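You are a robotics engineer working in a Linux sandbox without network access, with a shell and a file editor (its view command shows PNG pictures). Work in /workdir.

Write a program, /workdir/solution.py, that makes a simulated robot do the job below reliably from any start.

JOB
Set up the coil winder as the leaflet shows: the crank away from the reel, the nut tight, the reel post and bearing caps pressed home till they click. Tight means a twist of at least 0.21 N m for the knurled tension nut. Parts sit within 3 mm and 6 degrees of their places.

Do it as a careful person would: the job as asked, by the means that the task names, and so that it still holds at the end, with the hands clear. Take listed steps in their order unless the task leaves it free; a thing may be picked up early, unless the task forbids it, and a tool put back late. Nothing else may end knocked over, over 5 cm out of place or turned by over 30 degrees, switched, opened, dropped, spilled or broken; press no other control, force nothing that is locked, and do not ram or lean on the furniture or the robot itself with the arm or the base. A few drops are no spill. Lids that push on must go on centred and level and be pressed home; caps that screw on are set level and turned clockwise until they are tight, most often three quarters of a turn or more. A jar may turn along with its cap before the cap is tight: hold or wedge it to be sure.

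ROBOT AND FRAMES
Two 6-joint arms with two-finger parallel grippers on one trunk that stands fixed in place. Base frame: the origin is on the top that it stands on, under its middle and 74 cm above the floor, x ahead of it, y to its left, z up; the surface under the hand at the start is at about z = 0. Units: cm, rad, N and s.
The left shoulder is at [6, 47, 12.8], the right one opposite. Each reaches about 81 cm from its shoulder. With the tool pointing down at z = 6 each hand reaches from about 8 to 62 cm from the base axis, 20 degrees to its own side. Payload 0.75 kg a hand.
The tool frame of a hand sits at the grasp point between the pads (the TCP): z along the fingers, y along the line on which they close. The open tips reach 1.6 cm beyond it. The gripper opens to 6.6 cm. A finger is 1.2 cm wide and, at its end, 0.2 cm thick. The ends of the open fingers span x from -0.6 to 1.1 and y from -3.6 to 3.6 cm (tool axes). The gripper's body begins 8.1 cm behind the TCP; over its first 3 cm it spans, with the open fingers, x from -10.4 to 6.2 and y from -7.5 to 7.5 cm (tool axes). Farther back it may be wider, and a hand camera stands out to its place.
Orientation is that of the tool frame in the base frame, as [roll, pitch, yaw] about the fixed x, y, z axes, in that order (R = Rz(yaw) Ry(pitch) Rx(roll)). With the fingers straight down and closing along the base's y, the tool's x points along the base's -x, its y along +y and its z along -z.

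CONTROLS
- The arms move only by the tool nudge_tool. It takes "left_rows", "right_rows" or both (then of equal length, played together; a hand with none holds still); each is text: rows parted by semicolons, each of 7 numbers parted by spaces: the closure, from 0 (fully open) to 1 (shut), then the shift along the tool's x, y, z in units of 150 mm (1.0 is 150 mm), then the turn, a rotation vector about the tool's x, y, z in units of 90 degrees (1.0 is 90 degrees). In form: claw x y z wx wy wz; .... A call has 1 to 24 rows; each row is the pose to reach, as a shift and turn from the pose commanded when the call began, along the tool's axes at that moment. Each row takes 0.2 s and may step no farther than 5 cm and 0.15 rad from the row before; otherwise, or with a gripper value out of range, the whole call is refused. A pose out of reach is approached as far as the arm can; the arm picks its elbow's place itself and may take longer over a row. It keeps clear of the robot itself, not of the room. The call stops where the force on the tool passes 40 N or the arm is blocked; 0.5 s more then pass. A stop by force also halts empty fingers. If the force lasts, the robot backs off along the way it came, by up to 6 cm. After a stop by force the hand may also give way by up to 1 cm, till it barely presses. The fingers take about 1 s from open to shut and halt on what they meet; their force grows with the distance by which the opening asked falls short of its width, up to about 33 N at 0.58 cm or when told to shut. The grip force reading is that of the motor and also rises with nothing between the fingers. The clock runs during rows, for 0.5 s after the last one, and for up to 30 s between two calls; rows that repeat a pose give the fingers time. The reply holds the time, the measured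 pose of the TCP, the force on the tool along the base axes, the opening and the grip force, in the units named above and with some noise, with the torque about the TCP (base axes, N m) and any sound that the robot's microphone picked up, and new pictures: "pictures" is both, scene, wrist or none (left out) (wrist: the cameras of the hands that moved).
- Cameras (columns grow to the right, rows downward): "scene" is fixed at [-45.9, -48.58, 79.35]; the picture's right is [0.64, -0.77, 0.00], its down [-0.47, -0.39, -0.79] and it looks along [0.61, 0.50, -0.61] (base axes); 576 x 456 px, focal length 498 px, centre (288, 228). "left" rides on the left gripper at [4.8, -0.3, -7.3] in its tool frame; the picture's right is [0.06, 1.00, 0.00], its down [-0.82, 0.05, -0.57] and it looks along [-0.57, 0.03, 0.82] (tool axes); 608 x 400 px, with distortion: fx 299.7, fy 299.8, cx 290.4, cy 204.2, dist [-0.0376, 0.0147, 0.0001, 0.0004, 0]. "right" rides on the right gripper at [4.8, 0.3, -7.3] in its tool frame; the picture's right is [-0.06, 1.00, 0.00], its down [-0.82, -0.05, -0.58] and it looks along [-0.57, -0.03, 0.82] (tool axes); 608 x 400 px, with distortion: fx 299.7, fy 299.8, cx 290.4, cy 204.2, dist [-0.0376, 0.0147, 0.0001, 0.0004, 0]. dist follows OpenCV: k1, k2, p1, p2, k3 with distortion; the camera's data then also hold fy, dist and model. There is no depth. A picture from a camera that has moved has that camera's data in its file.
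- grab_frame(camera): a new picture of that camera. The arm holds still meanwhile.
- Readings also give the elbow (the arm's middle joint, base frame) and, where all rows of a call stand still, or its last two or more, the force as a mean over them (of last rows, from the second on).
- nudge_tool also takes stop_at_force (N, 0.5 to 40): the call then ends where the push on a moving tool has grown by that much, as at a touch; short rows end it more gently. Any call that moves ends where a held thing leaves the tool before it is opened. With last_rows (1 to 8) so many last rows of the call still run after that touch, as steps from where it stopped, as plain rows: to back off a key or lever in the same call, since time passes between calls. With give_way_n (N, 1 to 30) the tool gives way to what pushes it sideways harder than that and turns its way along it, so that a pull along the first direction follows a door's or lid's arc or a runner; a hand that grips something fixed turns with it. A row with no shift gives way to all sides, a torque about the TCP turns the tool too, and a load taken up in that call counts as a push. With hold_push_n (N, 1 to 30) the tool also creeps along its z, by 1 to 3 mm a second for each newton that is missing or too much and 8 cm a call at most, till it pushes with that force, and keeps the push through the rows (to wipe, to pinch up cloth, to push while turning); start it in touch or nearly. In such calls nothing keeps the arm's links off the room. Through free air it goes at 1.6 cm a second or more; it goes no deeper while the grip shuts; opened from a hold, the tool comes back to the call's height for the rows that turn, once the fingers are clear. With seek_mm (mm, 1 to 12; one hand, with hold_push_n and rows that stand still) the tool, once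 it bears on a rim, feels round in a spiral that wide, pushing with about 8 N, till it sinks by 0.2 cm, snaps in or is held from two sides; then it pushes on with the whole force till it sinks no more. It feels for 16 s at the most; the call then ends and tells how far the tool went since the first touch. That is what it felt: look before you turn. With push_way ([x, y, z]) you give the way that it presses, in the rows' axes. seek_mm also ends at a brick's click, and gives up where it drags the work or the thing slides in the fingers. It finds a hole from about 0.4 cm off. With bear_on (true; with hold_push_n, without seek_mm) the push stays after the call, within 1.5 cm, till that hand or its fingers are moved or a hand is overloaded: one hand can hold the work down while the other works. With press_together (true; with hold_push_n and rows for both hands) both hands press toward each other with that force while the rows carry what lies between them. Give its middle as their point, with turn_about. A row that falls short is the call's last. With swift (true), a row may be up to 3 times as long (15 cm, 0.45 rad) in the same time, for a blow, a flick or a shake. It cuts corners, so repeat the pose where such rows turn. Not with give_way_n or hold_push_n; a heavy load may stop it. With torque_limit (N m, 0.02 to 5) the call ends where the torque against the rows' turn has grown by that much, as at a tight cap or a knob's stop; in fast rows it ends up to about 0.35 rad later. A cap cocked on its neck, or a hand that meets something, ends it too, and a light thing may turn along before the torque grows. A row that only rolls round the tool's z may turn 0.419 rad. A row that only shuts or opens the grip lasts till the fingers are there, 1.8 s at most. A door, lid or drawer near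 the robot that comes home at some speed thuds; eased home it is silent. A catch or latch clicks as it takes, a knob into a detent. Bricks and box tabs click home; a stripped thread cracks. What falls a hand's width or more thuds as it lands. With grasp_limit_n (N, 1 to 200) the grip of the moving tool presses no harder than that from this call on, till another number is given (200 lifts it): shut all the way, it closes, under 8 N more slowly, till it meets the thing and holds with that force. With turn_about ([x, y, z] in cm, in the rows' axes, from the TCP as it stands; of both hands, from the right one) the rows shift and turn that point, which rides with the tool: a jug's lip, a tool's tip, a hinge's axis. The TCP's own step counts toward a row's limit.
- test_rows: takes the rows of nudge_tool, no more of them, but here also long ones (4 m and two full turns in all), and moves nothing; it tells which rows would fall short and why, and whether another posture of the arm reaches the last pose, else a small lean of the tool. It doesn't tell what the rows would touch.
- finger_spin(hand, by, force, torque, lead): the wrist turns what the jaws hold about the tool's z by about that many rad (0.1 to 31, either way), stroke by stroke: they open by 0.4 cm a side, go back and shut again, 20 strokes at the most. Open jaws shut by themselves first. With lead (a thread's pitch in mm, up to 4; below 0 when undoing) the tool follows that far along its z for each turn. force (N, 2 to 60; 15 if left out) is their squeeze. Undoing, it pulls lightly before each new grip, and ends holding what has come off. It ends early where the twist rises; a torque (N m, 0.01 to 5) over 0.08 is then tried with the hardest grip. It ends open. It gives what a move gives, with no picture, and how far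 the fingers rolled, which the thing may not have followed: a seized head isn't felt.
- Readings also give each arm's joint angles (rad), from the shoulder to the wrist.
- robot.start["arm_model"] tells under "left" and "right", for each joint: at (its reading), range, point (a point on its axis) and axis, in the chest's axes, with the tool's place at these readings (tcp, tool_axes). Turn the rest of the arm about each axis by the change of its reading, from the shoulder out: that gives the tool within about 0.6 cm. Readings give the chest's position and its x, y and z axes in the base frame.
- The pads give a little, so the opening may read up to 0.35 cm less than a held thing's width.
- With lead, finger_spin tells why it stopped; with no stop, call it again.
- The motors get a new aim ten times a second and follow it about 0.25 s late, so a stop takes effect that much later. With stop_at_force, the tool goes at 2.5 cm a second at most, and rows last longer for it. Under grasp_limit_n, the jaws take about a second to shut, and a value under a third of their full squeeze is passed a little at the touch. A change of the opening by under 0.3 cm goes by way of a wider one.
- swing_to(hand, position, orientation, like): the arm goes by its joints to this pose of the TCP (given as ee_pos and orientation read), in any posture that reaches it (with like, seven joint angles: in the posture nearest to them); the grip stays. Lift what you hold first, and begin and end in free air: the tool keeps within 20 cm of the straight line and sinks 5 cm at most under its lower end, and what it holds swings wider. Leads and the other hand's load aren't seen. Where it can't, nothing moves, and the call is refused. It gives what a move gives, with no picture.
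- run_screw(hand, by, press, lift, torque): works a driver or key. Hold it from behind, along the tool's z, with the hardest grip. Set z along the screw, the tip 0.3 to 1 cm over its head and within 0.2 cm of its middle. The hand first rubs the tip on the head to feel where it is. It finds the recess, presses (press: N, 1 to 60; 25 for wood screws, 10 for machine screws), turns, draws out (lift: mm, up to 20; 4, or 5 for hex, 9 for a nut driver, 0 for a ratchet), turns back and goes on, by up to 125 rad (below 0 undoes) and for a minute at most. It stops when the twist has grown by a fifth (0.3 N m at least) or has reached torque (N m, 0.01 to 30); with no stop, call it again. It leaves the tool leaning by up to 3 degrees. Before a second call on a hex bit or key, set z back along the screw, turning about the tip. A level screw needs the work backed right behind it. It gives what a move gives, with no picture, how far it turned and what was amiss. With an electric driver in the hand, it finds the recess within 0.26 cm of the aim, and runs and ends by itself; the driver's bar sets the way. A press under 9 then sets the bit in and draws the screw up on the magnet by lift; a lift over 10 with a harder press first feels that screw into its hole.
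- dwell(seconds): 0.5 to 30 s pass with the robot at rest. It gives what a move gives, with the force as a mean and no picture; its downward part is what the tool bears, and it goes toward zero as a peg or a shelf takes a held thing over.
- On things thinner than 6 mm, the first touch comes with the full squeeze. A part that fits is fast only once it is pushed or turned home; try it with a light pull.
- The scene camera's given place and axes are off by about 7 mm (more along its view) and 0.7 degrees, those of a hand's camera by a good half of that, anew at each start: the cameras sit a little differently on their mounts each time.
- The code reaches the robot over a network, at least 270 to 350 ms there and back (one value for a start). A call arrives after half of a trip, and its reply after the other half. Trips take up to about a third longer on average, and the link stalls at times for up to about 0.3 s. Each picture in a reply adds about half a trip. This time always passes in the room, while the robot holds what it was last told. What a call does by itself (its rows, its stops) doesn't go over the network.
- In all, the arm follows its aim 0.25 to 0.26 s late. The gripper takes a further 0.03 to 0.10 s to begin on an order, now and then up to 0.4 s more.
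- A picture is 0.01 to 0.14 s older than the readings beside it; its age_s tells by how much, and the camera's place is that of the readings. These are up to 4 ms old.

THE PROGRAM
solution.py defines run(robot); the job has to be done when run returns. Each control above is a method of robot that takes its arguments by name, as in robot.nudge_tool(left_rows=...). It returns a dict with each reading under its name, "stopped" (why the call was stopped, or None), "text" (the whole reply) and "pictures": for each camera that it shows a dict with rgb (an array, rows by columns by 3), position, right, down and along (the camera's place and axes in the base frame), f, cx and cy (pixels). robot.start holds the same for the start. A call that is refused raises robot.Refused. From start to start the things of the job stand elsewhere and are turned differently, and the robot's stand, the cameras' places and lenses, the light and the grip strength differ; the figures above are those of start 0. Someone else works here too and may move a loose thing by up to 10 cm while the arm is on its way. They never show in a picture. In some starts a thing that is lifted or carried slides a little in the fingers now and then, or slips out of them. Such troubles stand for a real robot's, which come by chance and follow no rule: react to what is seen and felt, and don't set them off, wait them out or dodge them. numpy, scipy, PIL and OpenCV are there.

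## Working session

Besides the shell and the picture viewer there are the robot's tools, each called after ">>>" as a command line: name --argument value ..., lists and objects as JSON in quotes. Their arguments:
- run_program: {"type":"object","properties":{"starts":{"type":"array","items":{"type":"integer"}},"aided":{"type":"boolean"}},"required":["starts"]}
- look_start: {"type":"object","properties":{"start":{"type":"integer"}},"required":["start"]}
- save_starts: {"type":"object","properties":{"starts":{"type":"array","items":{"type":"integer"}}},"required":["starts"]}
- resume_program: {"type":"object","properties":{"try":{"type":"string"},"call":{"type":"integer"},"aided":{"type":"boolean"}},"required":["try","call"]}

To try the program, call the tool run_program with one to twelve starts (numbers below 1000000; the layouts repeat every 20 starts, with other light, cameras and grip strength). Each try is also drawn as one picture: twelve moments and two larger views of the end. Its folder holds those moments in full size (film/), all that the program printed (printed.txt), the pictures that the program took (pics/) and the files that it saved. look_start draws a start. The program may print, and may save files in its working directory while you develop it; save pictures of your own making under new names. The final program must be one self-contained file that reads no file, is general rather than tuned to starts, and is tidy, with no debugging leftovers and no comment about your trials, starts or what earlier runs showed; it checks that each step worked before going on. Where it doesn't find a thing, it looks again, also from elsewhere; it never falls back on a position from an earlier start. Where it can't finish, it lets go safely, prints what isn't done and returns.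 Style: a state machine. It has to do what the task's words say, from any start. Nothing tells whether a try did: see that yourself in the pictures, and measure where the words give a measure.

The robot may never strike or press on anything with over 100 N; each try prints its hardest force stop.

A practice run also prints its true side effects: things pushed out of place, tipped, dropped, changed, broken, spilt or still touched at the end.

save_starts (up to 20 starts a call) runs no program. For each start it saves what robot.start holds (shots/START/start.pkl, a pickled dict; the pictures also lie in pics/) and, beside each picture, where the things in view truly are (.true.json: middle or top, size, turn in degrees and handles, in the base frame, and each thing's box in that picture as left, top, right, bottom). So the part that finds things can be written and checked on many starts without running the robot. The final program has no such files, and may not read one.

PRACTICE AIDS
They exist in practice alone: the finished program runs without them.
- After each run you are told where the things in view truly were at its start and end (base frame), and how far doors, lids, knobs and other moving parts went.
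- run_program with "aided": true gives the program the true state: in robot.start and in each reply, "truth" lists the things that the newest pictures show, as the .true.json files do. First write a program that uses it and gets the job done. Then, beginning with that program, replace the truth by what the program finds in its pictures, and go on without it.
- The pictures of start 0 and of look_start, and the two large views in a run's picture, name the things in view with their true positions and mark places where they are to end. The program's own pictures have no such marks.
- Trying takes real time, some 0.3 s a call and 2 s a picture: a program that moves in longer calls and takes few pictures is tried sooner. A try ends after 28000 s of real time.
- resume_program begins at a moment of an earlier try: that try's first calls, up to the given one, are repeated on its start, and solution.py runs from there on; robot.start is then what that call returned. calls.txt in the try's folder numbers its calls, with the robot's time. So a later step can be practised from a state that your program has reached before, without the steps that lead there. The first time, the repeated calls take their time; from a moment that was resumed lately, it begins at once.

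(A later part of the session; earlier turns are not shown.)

```bash
cd /workdir && f(){ cut -c1-330 | sed 's/  */ /g; s/\[\]//'; }; awk '/== winder/{p=1} p' runs/013_start7/notes.txt | grep -E "==|held|enter| -[0-9.]+ \[|placed|spin|SETB|keys|seek|t: " | f | head -70; echo; grep -E "==|placed|SETB" runs/013_start8/notes.txt | f | cut -c1-150; awk '/== reel post/{p=1} /== cork/{p=0} /== knur/{p=1} p' runs/013_start8/notes.txt | grep -E "held|enter| -[0-9.]+ \[|spin|SETB|t: " | sed 's/  */ /g'
```

```text
214 402s == winder upright left -1.13 1.60 3.20 lean 0.00 t 0.32
223 419s held 0.98 99 [-0.56 -0.05 -1.91 -0.78 -0.48 -0.13] plate 1.00 96 [-0.03 0.19 0.19 -0.15 0.15 -0.06] [24.17 -1.3 8.43] ([24.5, -1.4, 8.4], -90.0, 1)
228 424s enter [ 1.1 -1.18 12.79 -0.37 -0.34 0.09] [0.3, 1.0, 4.5] 1.55 
229 425s enter [ 1.1 -0.98 12.59 -0.37 -0.34 0.09] [0.1, 1.3, 4.2] 1.55 
230 426s enter [ 0.98 -0.77 12.43 -0.25 -0.23 0.2 ] [-0.7, 3.8, -0.2] 1.55 
231 428s enter [ 0.78 -0.47 12.33 -0.25 -0.24 0.32] [3.6, -9.8, 0.9] 1.55 
232 428s enter [ 0.46 0.2 10.22 -0.19 -0.3 0.33] [6.3, -15.3, -0.5] 1.55 
234 431s -0.40 [ 0.26 0.06 -0.39 -0.48 -0.24 0.25] [1.3, -1.6, 3.4] 1.55 
235 432s -0.90 [ 0.19 -0.33 -2. -0.47 -0.25 0.43] [2.0, -5.1, 12.1] 1.55 
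238 436s placed 0.98 [ 0.26 -0.35 -2.36 -0.07 -0.03 0.28] [23.28 -0.9 4.92] ([23.6, -1.0, 4.7], -90.0, 0)
238 436s == winder upright left 0.31 4.00 5.60 lean 20.00 t 0.31
247 455s held 0.93 151 [-0.43 0.09 -0.03 -0.23 -0.65 -0.29] plate 1.00 35 [-0.07 0.21 0.41 0.22 0.18 -0.04] [ 24.66 -13.07 8.84] ([24.8, -13.1, 8.8], 90.0, 2)
252 461s enter [-0.05 -1.07 10.79 -0.3 -0.1 -0.16] [3.2, -8.9, 2.2] 3.96 
253 462s enter [-0.18 -0.03 9.52 -0.11 -0. 0.08] [8.6, -25.3, 0.8] 3.96 
255 464s -0.40 [-0.15 -0.14 0.52 -0.3 0.02 -0.11] [0.7, -1.5, 2.1] 3.97 
256 465s -0.90 [ 0.21 -0.08 -1.88 -0.19 -0.09 -0.12] [-3.9, 13.3, 2.1] 3.97 
259 469s placed 0.87 [ 0.04 0.32 -2.73 0.21 0.06 -0.1 ] [ 23.4 -12.32 4.94] ([23.6, -12.4, 4.7], 90.0, 0)
259 469s == crank mandrel right -0.81 2.00 3.60 lean 0.00 t 0.14
270 493s held 0.88 107 [-0.09 0.15 -0.35 -0.25 0.13 -0.4 ] plate 1.00 41 [ 0.2 0.27 0.12 -0.15 0.06 -0.03] [23.14 -7.48 10.92] ([23.4, -8.5, 10.9], -89.0, 9)
275 499s enter [ 0.33 0.42 9.31 0.4 -0.16 -0.12] [-0.3, 0.5, 2.7] 1.96 
277 501s -0.40 [ 0.38 0.91 -1.84 0.07 0.09 0.06] [-2.2, -2.3, 1.8] 1.97 
280 505s placed 0.76 [ 0.28 -0.12 -1.51 -0.84 -0.11 -0.23] [23.36 -7.25 7.91] ([23.6, -8.2, 7.7], -90.0, 11)
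280 505s == bearing cap right 0.91 4.80 6.40 lean 0.00 t 0.56
289 522s held 0.88 80 [-1.42 0.49 1.55 -0.12 0.31 -0.1 ] plate 1.00 55 [-0.15 0.19 -0.07 -0.06 -0.04 0.03] [23.02 -0.89 11.42] ([23.4, -1.2, 11.7], 90.0, 0)
294 527s enter [ 0.15 0.46 4.41 0.17 -0.03 0.02] [0.8, 1.3, 3.7] 4.72 
296 529s -0.40 [ 0.02 0.29 -0.89 0.06 0.09 0.02] [1.2, 3.4, 4.0] 4.72 
297 530s -0.90 [-0.38 1.9 -5.1 0.46 0.02 0.04] [2.0, 7.9, 12.9] 4.72 
298 532s -1.40 [-0.36 2.47 -5.21 0.97 -0.05 0.05] [1.7, 7.1, 14.5] 4.72 
299 533s -2 [-0.23 2.9 -5.31 1.36 -0.18 0.05] [0.7, 4.0, 19.8] 4.72 
300 534s -2.70 [-0.1 5.34 -5.52 2.04 -0.38 0.06] [0.4, 3.1, 27.2] 4.74 
303 538s placed 0.85 [ 0.4 0.76 -3.74 -0.75 -0.42 0.43] [23.25 -0.91 8.89] ([23.6, -1.0, 8.7], 90.0, 0)
303 538s == bearing cap right 0.82 4.80 6.40 lean 0.00 t 0.79
312 555s held 0.89 81 [-1.47 1.49 1.39 0.01 0.05 -0.17] plate 0.98 64 [ 0.21 0.17 0.17 -0.16 0.1 0.03] [ 23.23 -12.14 11.25] ([23.5, -12.4, 11.6], -90.0, 0)
317 560s enter [-0.05 -0.1 4.13 0.1 -0.11 0.07] [0.5, 1.2, 5.0] 4.73 
319 562s -0.40 [-0.26 0.16 -3.56 0.1 -0.11 0.08] [0.0, 1.4, 4.3] 4.73 
320 564s -0.90 [-0.47 1.26 -5.07 0.39 -0.12 0.08] [0.8, 3.7, 11.5] 4.73 
321 564s -1.40 [-0.52 2.56 -5.17 0.95 -0.32 -0.02] [-0.9, 1.7, 19.9] 4.73 
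322 566s -2 [-0.43 5.13 -5.77 1.68 -0.69 0.1 ] [-1.9, 0.5, 28.3] 4.73 
323 567s -2.70 [-0.39 6.52 -8.86 2.24 -0.88 0.11] [-1.3, 0.3, 32.4] 4.71 
326 571s placed 0.97 [-0.11 0.59 -3.97 -0.18 -0.51 -0. ] [ 23.42 -12.31 8.92] ([23.6, -12.4, 8.7], -90.0, 0)
326 571s == knurled tension nut left -0.81 3.00 4.60 lean 0.00 t 0.24
334 590s SETBACK the left arm stopped: stopped in row 1 (left hand): the force on the tool passed its limit at 40 N (the readings are from after the stop); the commanded pose is now the measured one note('closed',a.opening,a.reply[a.name+'_grasp_force'],(before.inv()@a.tool).minus(Pose())*[10,10,10,57,57,57])

22 71s == guide pin left -0.75 1.20 2.80 lean 0.00 t 0.48
49 110s placed 0.85 [ 0.08 -0.19 -2.52 0.05 0.28 0.02] [31.55 1.41 3.1 ] ([31.4, 1.6, 3.1], -71.0, 0)
49 110s == guide pin left 0.19 1.20 2.80 lean 10.00 t 1.05
76 151s placed 0.88 [-0.57 0.53 -2.2 -0.35 0.27 -0.01] [31.53 -5.63 3.16] ([31.4, -5.4, 3.1], 34.0, 0)
76 151s == guide roller left 2.57 3.20 4.80 lean 0.00 t 1.60
99 192s placed 0.75 [-0.14 -0.01 0.21 -0.68 -0.43 0.09] [31.52 1.41 3.39] ([31.4, 1.6, 3.4], -11.0, 0)
99 192s == guide roller right 1.49 3.20 4.80 lean 0.00 t 0.81
121 232s placed 0.82 [ 0.13 0.34 -1.26 0.49 -0.22 0.02] [31.47 -5.69 3.51] ([31.4, -5.4, 3.4], 20.0, 0)
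121 232s == reel post left -1.20 1.20 2.80 lean 0.00 t 1.73
145 271s placed 0.80 [ 0.57 -0.51 -3.59 -0.29 -0.06 -0.04] [28.97 8.41 5.71] ([28.8, 8.6, 5.6], -180.0, 0)
145 271s == cork brake disc left 1.91 4.40 6.00 lean 0.00 t 0.73
168 309s placed 0.88 [ 0.41 -0.47 -1.87 -1.8 -1.21 0.01] [28.97 8.39 3.23] ([28.8, 8.6, 3.2], 120.0, 0)
168 309s == copper wire reel left -1.13 5.60 6.60 lean 0.00 t 0.67
191 347s placed 0.89 [ 0.25 -0.17 -0.03 0.46 -0.12 0.07] [28.96 8.44 5.61] ([28.8, 8.6, 5.6], -160.0, 0)
191 347s == blue collar left 2.10 3.20 4.80 lean 0.00 t 0.64
212 381s placed 0.86 [ 0.32 0.13 -0.67 -0.78 -0.54 0.05] [28.95 8.4 8.25] ([28.8, 8.6, 8.2], 159.0, 0)
212 381s == winder upright left -1.13 1.60 3.20 lean 0.00 t 0.27
232 412s placed 0.95 [ 0.29 0.01 -1.93 -0.08 -0.23 -0.19] [23.74 -1.19 4.92] ([23.6, -1.0, 4.7], 90.0, 0)
232 412s == winder upright left 0.45 4.00 5.60 lean 30.00 t 0.38
255 452s placed 0.81 [-0.13 -1.12 -2.86 0.16 -0.02 0.25] [ 23.71 -12.51 4.93] ([23.6, -12.4, 4.7], -90.0, 0)
255 452s == crank mandrel right -0.80 2.00 3.60 lean 0.00 t 0.14
276 491s placed 0.89 [ 0.27 -0.24 -1.51 -0.45 0.03 0.02] [23.74 -7.48 7.93] ([23.6, -8.2, 7.7], -90.0, 11)
276 491s == bearing cap right 1.20 4.80 6.40 lean 0.00 t 0.56
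299 531s placed 0.84 [-0.25 0.69 -3.91 -1.54 -0.31 0.73] [23.77 -1.17 8.9 ] ([23.6, -1.0, 8.7], 90.0, 0)
299 531s == bearing cap right 0.15 4.80 6.40 lean 10.00 t 0.34
321 570s SETBACK the right arm stopped: stopped in row 2 (right hand): the force on the tool passed its limit at 41 N (the readings are from after the
323 573s == knurled tension nut left -0.79 3.00 4.60 lean 0.00 t 0.32
131 253s held 0.79 104 [ 0.02 0.44 0.05 -0.64 0.01 0.05] plate 1.00 69 [-0.19 0.23 0.13 0.09 -0.01 0.05] [28.74 8.47 8.87] ([28.5, 8.7, 8.9], -179.0, 0)
136 259s enter [ 0.49 -0.63 9.2 -0.04 -0.02 0.06] [0.4, -1.1, 3.9] 1.10 []
138 262s -0.40 [ 0.68 -0.37 -1.93 0.05 -0.06 0.19] [4.8, -6.8, 7.2] 1.10 []
139 263s -0.90 [ 0.73 -0.78 -1.92 -0.44 -0.23 0.34] [1.9, -2.1, 16.6] 1.10 []
140 264s -1.40 [ 1.06 -1.17 -2.33 -0.61 -0.4 0.24] [-2.5, 4.0, 21.9] 1.11 []
141 265s -2 [ 2.12 -2.74 -5.24 -0.99 -0.65 0.29] [-2.5, 4.3, 22.8] 1.14 []
142 266s -2.70 [ 3.24 -4.76 -10.03 -1.42 -0.93 0.34] [-0.8, 2.6, 23.8] 1.14 []
333 594s held 0.72 54 [-1.68 0.49 1.08 -0.89 -1.79 -0.02] plate 1.00 79 [-0.35 -0.04 0.47 0.04 0.05 -0.03] [29.03 8.17 12.74] ([28.8, 8.5, 13.0], 80.0, 0)
338 599s enter [ 0.67 0.91 2.16 -0.08 -0.23 -0.17] [1.7, -1.3, 3.8] 2.81 []
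339 622s spin [ 1.49 1.79 1.44 -1.69 2.07 -76.81] [-1.0, 2.2, -1.6] 0.00 []
339 622s ['t: 622.2', 'stops so far: 1, the hardest at 41 N', 'fingers rolled: 2.618', 'strokes: 2', 'stopped: the grip shut on nothing']
```

View /workdir/runs/013_start8/film.png

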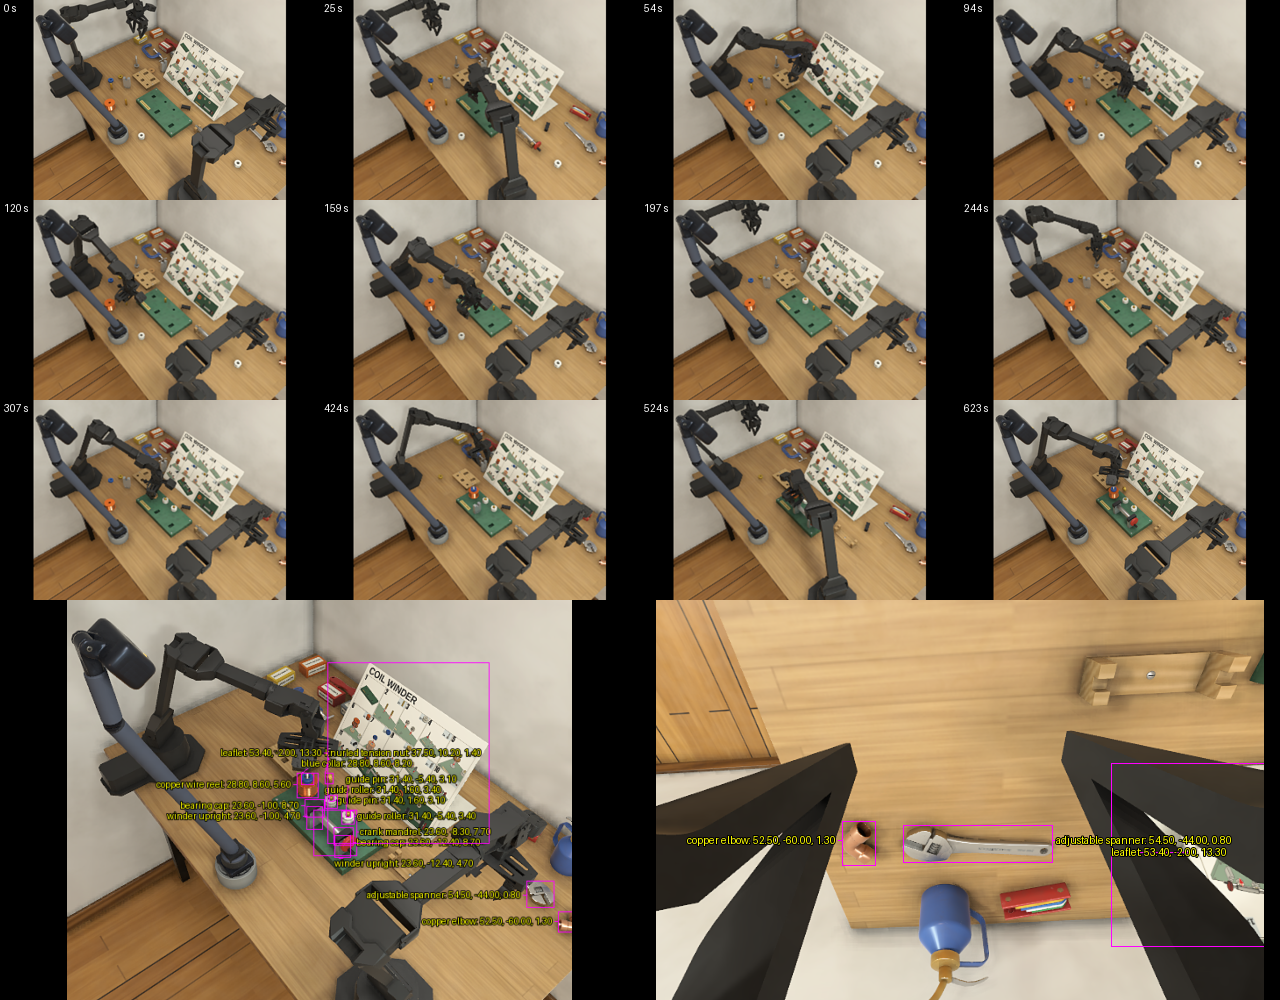

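```bash
cd /workdir; ls; ls src dev; wc -l src/*.py dev/*.py
```

```text
dev
pics
runs
shots
solution.py
src
start0
v
dev:
build.py
core.py
d20.pkl
d22.pkl
d25.pkl
d30.pkl
d33.pkl
d37.pkl
d39.pkl
d8.pkl
dims.py
errfit.py
exp1.py
exp2.py
exp3.py
exp4.py
fingerfit.py
fingerfit2.py
lg.py
lib0.py
load.py
logger.py
mk.py
mont.py
off.py
pl.py
platefit.py
simctl.py

src:
a_geometry.py
b_camera.py
c_plate.py
d1_solids.py
d2_parts.py
e_model.py
f_arm.py
g_bench.py
h_plan.py
   104 src/a_geometry.py
   169 src/b_camera.py
    69 src/c_plate.py
    90 src/d1_solids.py
    61 src/d2_parts.py
   149 src/e_model.py
   105 src/f_arm.py
   121 src/g_bench.py
    65 src/h_plan.py
     9 dev/build.py
   938 dev/core.py
    42 dev/dims.py
    40 dev/errfit.py
    17 dev/exp1.py
    35 dev/exp2.py
    17 dev/exp3.py
    61 dev/exp4.py
    17 dev/fingerfit.py
    36 dev/fingerfit2.py
    31 dev/lg.py
    75 dev/lib0.py
    38 dev/load.py
    24 dev/logger.py
     3 dev/mk.py
    16 dev/mont.py
    29 dev/off.py
    13 dev/pl.py
    85 dev/platefit.py
    29 dev/simctl.py
  2488 total
```

```bash
cd /workdir; cat src/a_geometry.py src/b_camera.py src/c_plate.py
```

```text
"""Sets up the coil winder in the order of its leaflet.

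Each hand first calibrates itself on the winder's base plate and surveys the bench with its
camera. Parts are found by colour and located by fitting the edges of solid models to the
pictures. A state machine then takes every part through look, pick, fit and check; a part that
lies on its side, or that only the other hand can fit, is first stood on a free spot.

Lengths are in cm, angles in rad, forces in N.
"""
import itertools
import math
import re
from dataclasses import dataclass, field

import cv2
import numpy as np
from scipy import ndimage
from scipy.spatial import ConvexHull
from scipy.spatial.transform import Rotation

DEG = math.pi / 180
X, Y, Z = np.eye(3)
TOOL_DOWN = np.diag([-1.0, 1.0, -1.0])


# ------------------------------------------------------------------------------------ geometry

def norm(v):
    return np.linalg.norm(v, axis=-1)


def unit(v):
    return v / (norm(v)[..., None] + 1e-12)


def wrap(angle, period=2 * math.pi):
    return (angle + period / 2) % period - period / 2


def rot(vector):
    """Rotation matrices of rotation vectors (any leading dimensions)."""
    vector = np.asarray(vector, float)
    return Rotation.from_rotvec(vector.reshape(-1, 3)).as_matrix().reshape(vector.shape + (3,))


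def rotvec(matrix):
    return Rotation.from_matrix(matrix.reshape(-1, 3, 3)).as_rotvec().reshape(matrix.shape[:-1])


def turn_onto(a, b):
    """The smallest rotation that takes direction a to direction b."""
    axis = np.cross(a, b)
    return rot(unit(axis) * math.atan2(norm(axis), a @ b))


def apply(matrix, vector):
    return (matrix @ vector[..., None])[..., 0]


class Pose:
    """A rigid transform; p and R may have leading batch dimensions."""

    def __init__(self, p=(0, 0, 0), R=np.eye(3)):
        self.p, self.R = np.array(p, float), np.array(R, float)

    def __matmul__(self, other):
        return Pose(self.p + apply(self.R, other.p), self.R @ other.R)

    def __call__(self, points):
        return np.asarray(points, float) @ self.R.T + self.p

    def __add__(self, shift):
        return Pose(self.p + shift, self.R)

    def __getitem__(self, index):
        return Pose(self.p[index], self.R[index])

    @staticmethod
    def stack(poses):
        return Pose([a.p for a in poses], [a.R for a in poses])

    def inv(self):
        back = np.swapaxes(self.R, -1, -2)
        return Pose(-apply(back, self.p), back)

    def moved(self, step):
        """Shifted and turned about its own origin by a 6-vector in the outer axes."""
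        return Pose(self.p + step[..., :3], rot(step[..., 3:]) @ self.R)

    def minus(self, other):
        """The 6-vector by which `other` has to be moved to become this pose."""
        return np.concatenate([self.p - other.p, rotvec(self.R @ np.swapaxes(other.R, -1, -2))], -1)

    @property
    def yaw(self):
        return math.atan2(self.R[1, 0], self.R[0, 0])

    @property
    def tilt(self):
        return math.acos(np.clip(self.R[2, 2], -1, 1))


def level_pose(x, y, z, yaw=0.0):
    return Pose([x, y, z], rot(yaw * Z))


# ------------------------------------------------------------------------------------ pictures

class Lens:
    """Projection between a hand camera's own frame and its picture."""

    def __init__(self, picture):
        self.focal = np.array([picture["f"], picture.get("fy", picture["f"])])
        self.centre = np.array([picture["cx"], picture["cy"]]) - 0.5
        self.dist = np.array(picture.get("dist", np.zeros(5)), float)
        self.shape = picture["rgb"].shape[:2]

    def project(self, points):
        flat = np.clip(points[..., :2] / np.maximum(points[..., 2:], 0.2), -3, 3)
        x, y = flat[..., 0], flat[..., 1]
        k1, k2, p1, p2, k3 = self.dist
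        r2 = np.minimum(x * x + y * y, 2.0)
        gain = 1 + r2 * (k1 + r2 * (k2 + r2 * k3))
        bent = np.stack([x * gain + 2 * p1 * x * y + p2 * (r2 + 2 * x * x),
                         y * gain + 2 * p2 * x * y + p1 * (r2 + 2 * y * y)], -1)
        return bent * self.focal + self.centre

    def ray(self, pixels):
        pixels = np.asarray(pixels, float)
        rays = np.ones(pixels.shape[:-1] + (3,))
        rays[..., :2] = (pixels - self.centre) / self.focal
        for _ in range(3):
            rays[..., :2] += (pixels - self.project(rays)) / self.focal
        return unit(rays)


def sample(image, pixels):
    """Bilinear samples of an image, zero outside it."""
    flat = np.asarray(pixels, np.float32).reshape(-1, 2)
    grid = np.zeros((len(flat) // 1024 + 1, 1024, 2), np.float32)
    grid.reshape(-1, 2)[:len(flat)] = flat
    values = cv2.remap(image, grid, None, cv2.INTER_LINEAR)
    return values.reshape((-1,) + image.shape[2:])[:len(flat)].reshape(pixels.shape[:-1] + image.shape[2:])


def edge_normals(lens, points, tangents):
    """Pixels of edge points given in the camera's frame, and the edges' normals in the picture."""
    pixels = lens.project(points)
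    along = unit(lens.project(points + 0.01 * tangents) - pixels)
    return pixels, np.stack([along[:, 1], -along[:, 0]], -1)


def edge_peaks(image, pixels, normals, reach, keep=3):
    """The strongest colour steps within `reach` pixels along each normal: offsets and heights."""
    offsets = np.arange(-reach - 1.5, reach + 1.6, 0.5)
    along = np.stack([-normals[:, 1], normals[:, 0]], -1)[:, None]
    line = pixels[:, None] + offsets[:, None] * normals[:, None]
    profile = sum(sample(image, line + side * along).astype(np.float32) for side in (-1, 0, 1)) / 3
    slope = norm(profile[:, 2:] - profile[:, :-2])
    before, at, after = slope[:, :-2], slope[:, 1:-1], slope[:, 2:]
    height = np.where((at >= before) & (at > after), at, 0)
    place = offsets[2:-2] + 0.25 * (before - after) / np.minimum(before - 2 * at + after, -1e-6)
    best = np.argsort(-height * np.exp(-0.5 * (offsets[2:-2] / reach) ** 2), axis=1)[:, :keep]
    return np.take_along_axis(place, best, 1), np.take_along_axis(height, best, 1)


# Outline of the finger on the tool's +y side as its camera sees it, y counted from the pad:
# two points of the outer edge, the two corners of the tip, and a point of the inner edge.
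FINGER_OUTLINE = np.array([[1.14, 0.811, 0.16], [0.852, 0.183, 1.6], [0.897, -0.007, 1.6],
                           [-0.131, -0.012, 1.6], [-1.899, 0.485, -3.22]])
FULL_OPENING = 6.6


def finger_outline(side, opening):
    return (FINGER_OUTLINE + opening / 2 * Y) * [1, side, 1]


class View:
    """A picture of a hand camera with the joint angles at which it was taken."""

    def __init__(self, arm, rgb, q, opening):
        self.arm, self.lens, self.q, self.opening = arm, arm.lens, q, opening
        self.image = cv2.GaussianBlur(np.ascontiguousarray(rgb, np.uint8), (0, 0), 0.7)
        self.update()

    def update(self):
        """Takes the camera's pose, and the area its fingers leave free, from the arm's model."""
        model = self.arm.model
        self.tool = model.tool(self.q)
        self.pose = self.tool @ model.mount
        rows, columns = self.lens.shape
        self.free = np.zeros(self.lens.shape, np.uint8)
        self.free[2:-2, 2:-2] = 255
        for side in (-1, 1):
            outer, top, _, corner, inner = pixels = self.lens.project(
                model.mount.inv()(finger_outline(side, self.opening)))
            shoulder = outer + (outer - top) * 28 / max(outer[1] - top[1], 1)
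            border = columns * (0.5 + side)
            shape = np.vstack([[border, shoulder[1]], shoulder, pixels, corner + 3 * (inner - corner),
                               [border, 2 * rows]]).round().astype(np.int32)
            cv2.fillPoly(self.free, [shape], 0)
            cv2.polylines(self.free, [shape], True, 0, 5)

    def local(self, points):
        return (points - self.pose.p) @ self.pose.R

    def project(self, points):
        return self.lens.project(self.local(points))

    def shows(self, points):
        local = self.local(points)
        return (sample(self.free, self.lens.project(local)) == 255) & (local[..., 2] > 2)

    def on_plane(self, pixels, height):
        rays = self.lens.ray(pixels) @ self.pose.R.T
        return self.pose.p + rays * ((height - self.pose.p[2]) / np.minimum(rays[..., 2:], -0.05))


@dataclass
class Fit:
    """A shape's pose as fitted to pictures; `support` is the share of its edges that were found."""
    pose: Pose
    support: float
    count: int
    information: np.ndarray


MIN_EDGE = 3.0
FREE = np.array([3, 3, 3, 0.2, 0.2, 0.2])


def match_edges(shape, pose, view, reach, hidden):
    """Edge offsets found in one view, and their derivative by a step of the shape's pose."""
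    points, tangents = shape.edges(pose.inv()(view.pose.p))
    points, tangents = pose(points), tangents @ pose.R.T
    local = view.local(points)
    pixels, normals = edge_normals(view.lens, local, tangents @ view.pose.R)
    use = local[:, 2] > 2
    for side in (-1, 0, 1):
        use &= sample(view.free, pixels + side * min(reach, 4) * normals) == 255
    if hidden and use.any():
        use[use] = ~hidden(points[use], view)
    points, local, pixels, normals = points[use], local[use], pixels[use], normals[use]
    offsets, heights = edge_peaks(view.image, pixels, normals, reach)
    slope = np.c_[normals, -(normals * local[:, :2]).sum(1) / local[:, 2]] * view.lens.focal[0] / local[:, 2:]
    slope = slope @ view.pose.R.T
    return offsets, heights, np.c_[slope, np.cross(points - pose.p, slope)]


def fit_shape(shape, guess, views, sigma, reaches=(4, 2), hidden=None, axes=np.eye(3), start=None):
    """Fits a shape's edges to views. `sigma` tells how far, along and about `axes`, `guess` may be off."""
    both = np.kron(np.eye(2), axes)
    stiffness = both @ np.diag(np.asarray(sigma, float) ** -2) @ both.T
    pose, support, count, information = start or guess, 0.0, 0, np.zeros((6, 6))
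    for reach in reaches:
        matches = [match_edges(shape, pose, view, reach, hidden) for view in views]
        offsets, heights, slope = (np.concatenate(parts) for parts in zip(*matches))
        count = len(offsets)
        if count < 8:
            return Fit(pose, 0.0, count, np.zeros((6, 6)))
        trust = np.where(heights > MIN_EDGE, heights / (heights + 12), 0)
        trust *= heights / (heights.max(1, keepdims=True) + 1e-9)
        strayed, step = pose.minus(guess), np.zeros(6)
        for spread in np.geomspace(0.7 * reach, max(0.2 * reach, 0.6), 6):
            misses = offsets - (slope @ step)[:, None]
            weights = trust * np.exp(-0.5 * (misses / spread) ** 2)
            weights /= (weights.sum(1, keepdims=True) + 0.3) * max(spread, 0.8) ** 2
            information = slope.T @ (slope * weights.sum(1)[:, None])
            pull = slope.T @ (weights * misses).sum(1) - stiffness @ (strayed + step)
            step += np.linalg.solve(information + stiffness, pull)
        support = float(((abs(misses) < max(0.2 * reach, 1.0)) & (trust > 0.1)).any(1).mean())
        pose = pose.moved(step)
    return Fit(pose, support, count, information)


# ------------------------------------------------------------------------------- the base plate

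PLATE_HALF = (7.19, 15.0)
PLATE_TOP = 2.4
POST_SOCKET = (1.8, 10.6)
PIN_HOLES = ((4.4, 3.6), (4.4, -3.4))
UPRIGHT_SOCKETS = ((-3.4, 1.0), (-3.4, -10.4))
PLATE_CUTS = [(POST_SOCKET, (0.938, 0.938)), ((-5.6, 8.64), (0.81, 3.93))]
PLATE_CUTS += [(socket, (1.535, 0.842)) for socket in UPRIGHT_SOCKETS]
PIN_HOLE_RADIUS = 0.63


class Outline:
    """A set of lines that are edges from wherever they are seen."""

    def __init__(self, segments, spacing):
        self.points, self.tangents = [], []
        for a, b in np.asarray(segments, float):
            count = max(1, min(round(norm(b - a) / spacing), 30))
            self.points += [a + (b - a) * (k + 1) / (count + 1) for k in range(count)]
            self.tangents += [unit(b - a)] * count
        self.points, self.tangents = np.array(self.points), np.array(self.tangents)

    def edges(self, _eye):
        return self.points, self.tangents


def rectangle(centre, half, z=0.0):
    return np.array([[centre[0] + a * half[0], centre[1] + b * half[1], z]
                     for a, b in ((1, 1), (-1, 1), (-1, -1), (1, -1))])


def circle(radius, z=0.0, count=32, centre=(0, 0)):
    angles = np.arange(count) * 2 * math.pi / count
    return np.c_[centre[0] + radius * np.cos(angles), centre[1] + radius * np.sin(angles), np.full(count, z)]


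PLATE_LOOPS = [rectangle((0, 0), PLATE_HALF)] + [rectangle(*cut) for cut in PLATE_CUTS]
PLATE_LOOPS += [circle(PIN_HOLE_RADIUS * 1.02, 0, 16, hole) for hole in PIN_HOLES]
PLATE = Outline([pair for loop in PLATE_LOOPS for pair in zip(loop, np.roll(loop, 1, 0))], 0.45)


def green(image):
    red, middle, blue = np.moveaxis(image.astype(np.float32), -1, 0)
    return (middle > 1.08 * red) & (middle > 1.02 * blue) & (middle > 50)


def search_plate(views, near=None):
    """A rough pose of the plate from where the views are green, or None."""
    cell, half = 0.3, 60
    span = np.arange(-half, half + 1) * cell
    middle, margin = ((28, 0), 70) if near is None else (near.p[:2], 13)
    wide = np.arange(-half - margin, half + margin + 1) * cell
    grid = np.stack(np.broadcast_arrays(middle[0] + wide[:, None], middle[1] + wide, PLATE_TOP), -1)
    seen = sum((green(sample(view.image, view.project(grid))) * 2.0 - 1) * view.shows(grid) for view in views)
    best, found = 100 / cell ** 2, None
    for yaw in np.arange(-180, 180, 5) * DEG if near is None else near.yaw + np.arange(-6, 7, 3) * DEG:
        template = np.zeros((len(span), len(span)), np.float32)
        surround = rectangle((0, 0), np.add(PLATE_HALF, 2))
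        for loop, value in zip([surround] + PLATE_LOOPS, [-1, 1] + [-5] * 6):
            corners = (loop @ rot(yaw * Z).T)[:, 1::-1] / cell + half
            cv2.fillPoly(template, [corners.round().astype(np.int32)], value)
        scores = cv2.matchTemplate(seen.astype(np.float32), template, cv2.TM_CCORR)
        i, j = np.unravel_index(scores.argmax(), scores.shape)
        if scores[i, j] > best:
            best, found = scores[i, j], Pose(grid[i + half, j + half], rot(yaw * Z))
    return found
```

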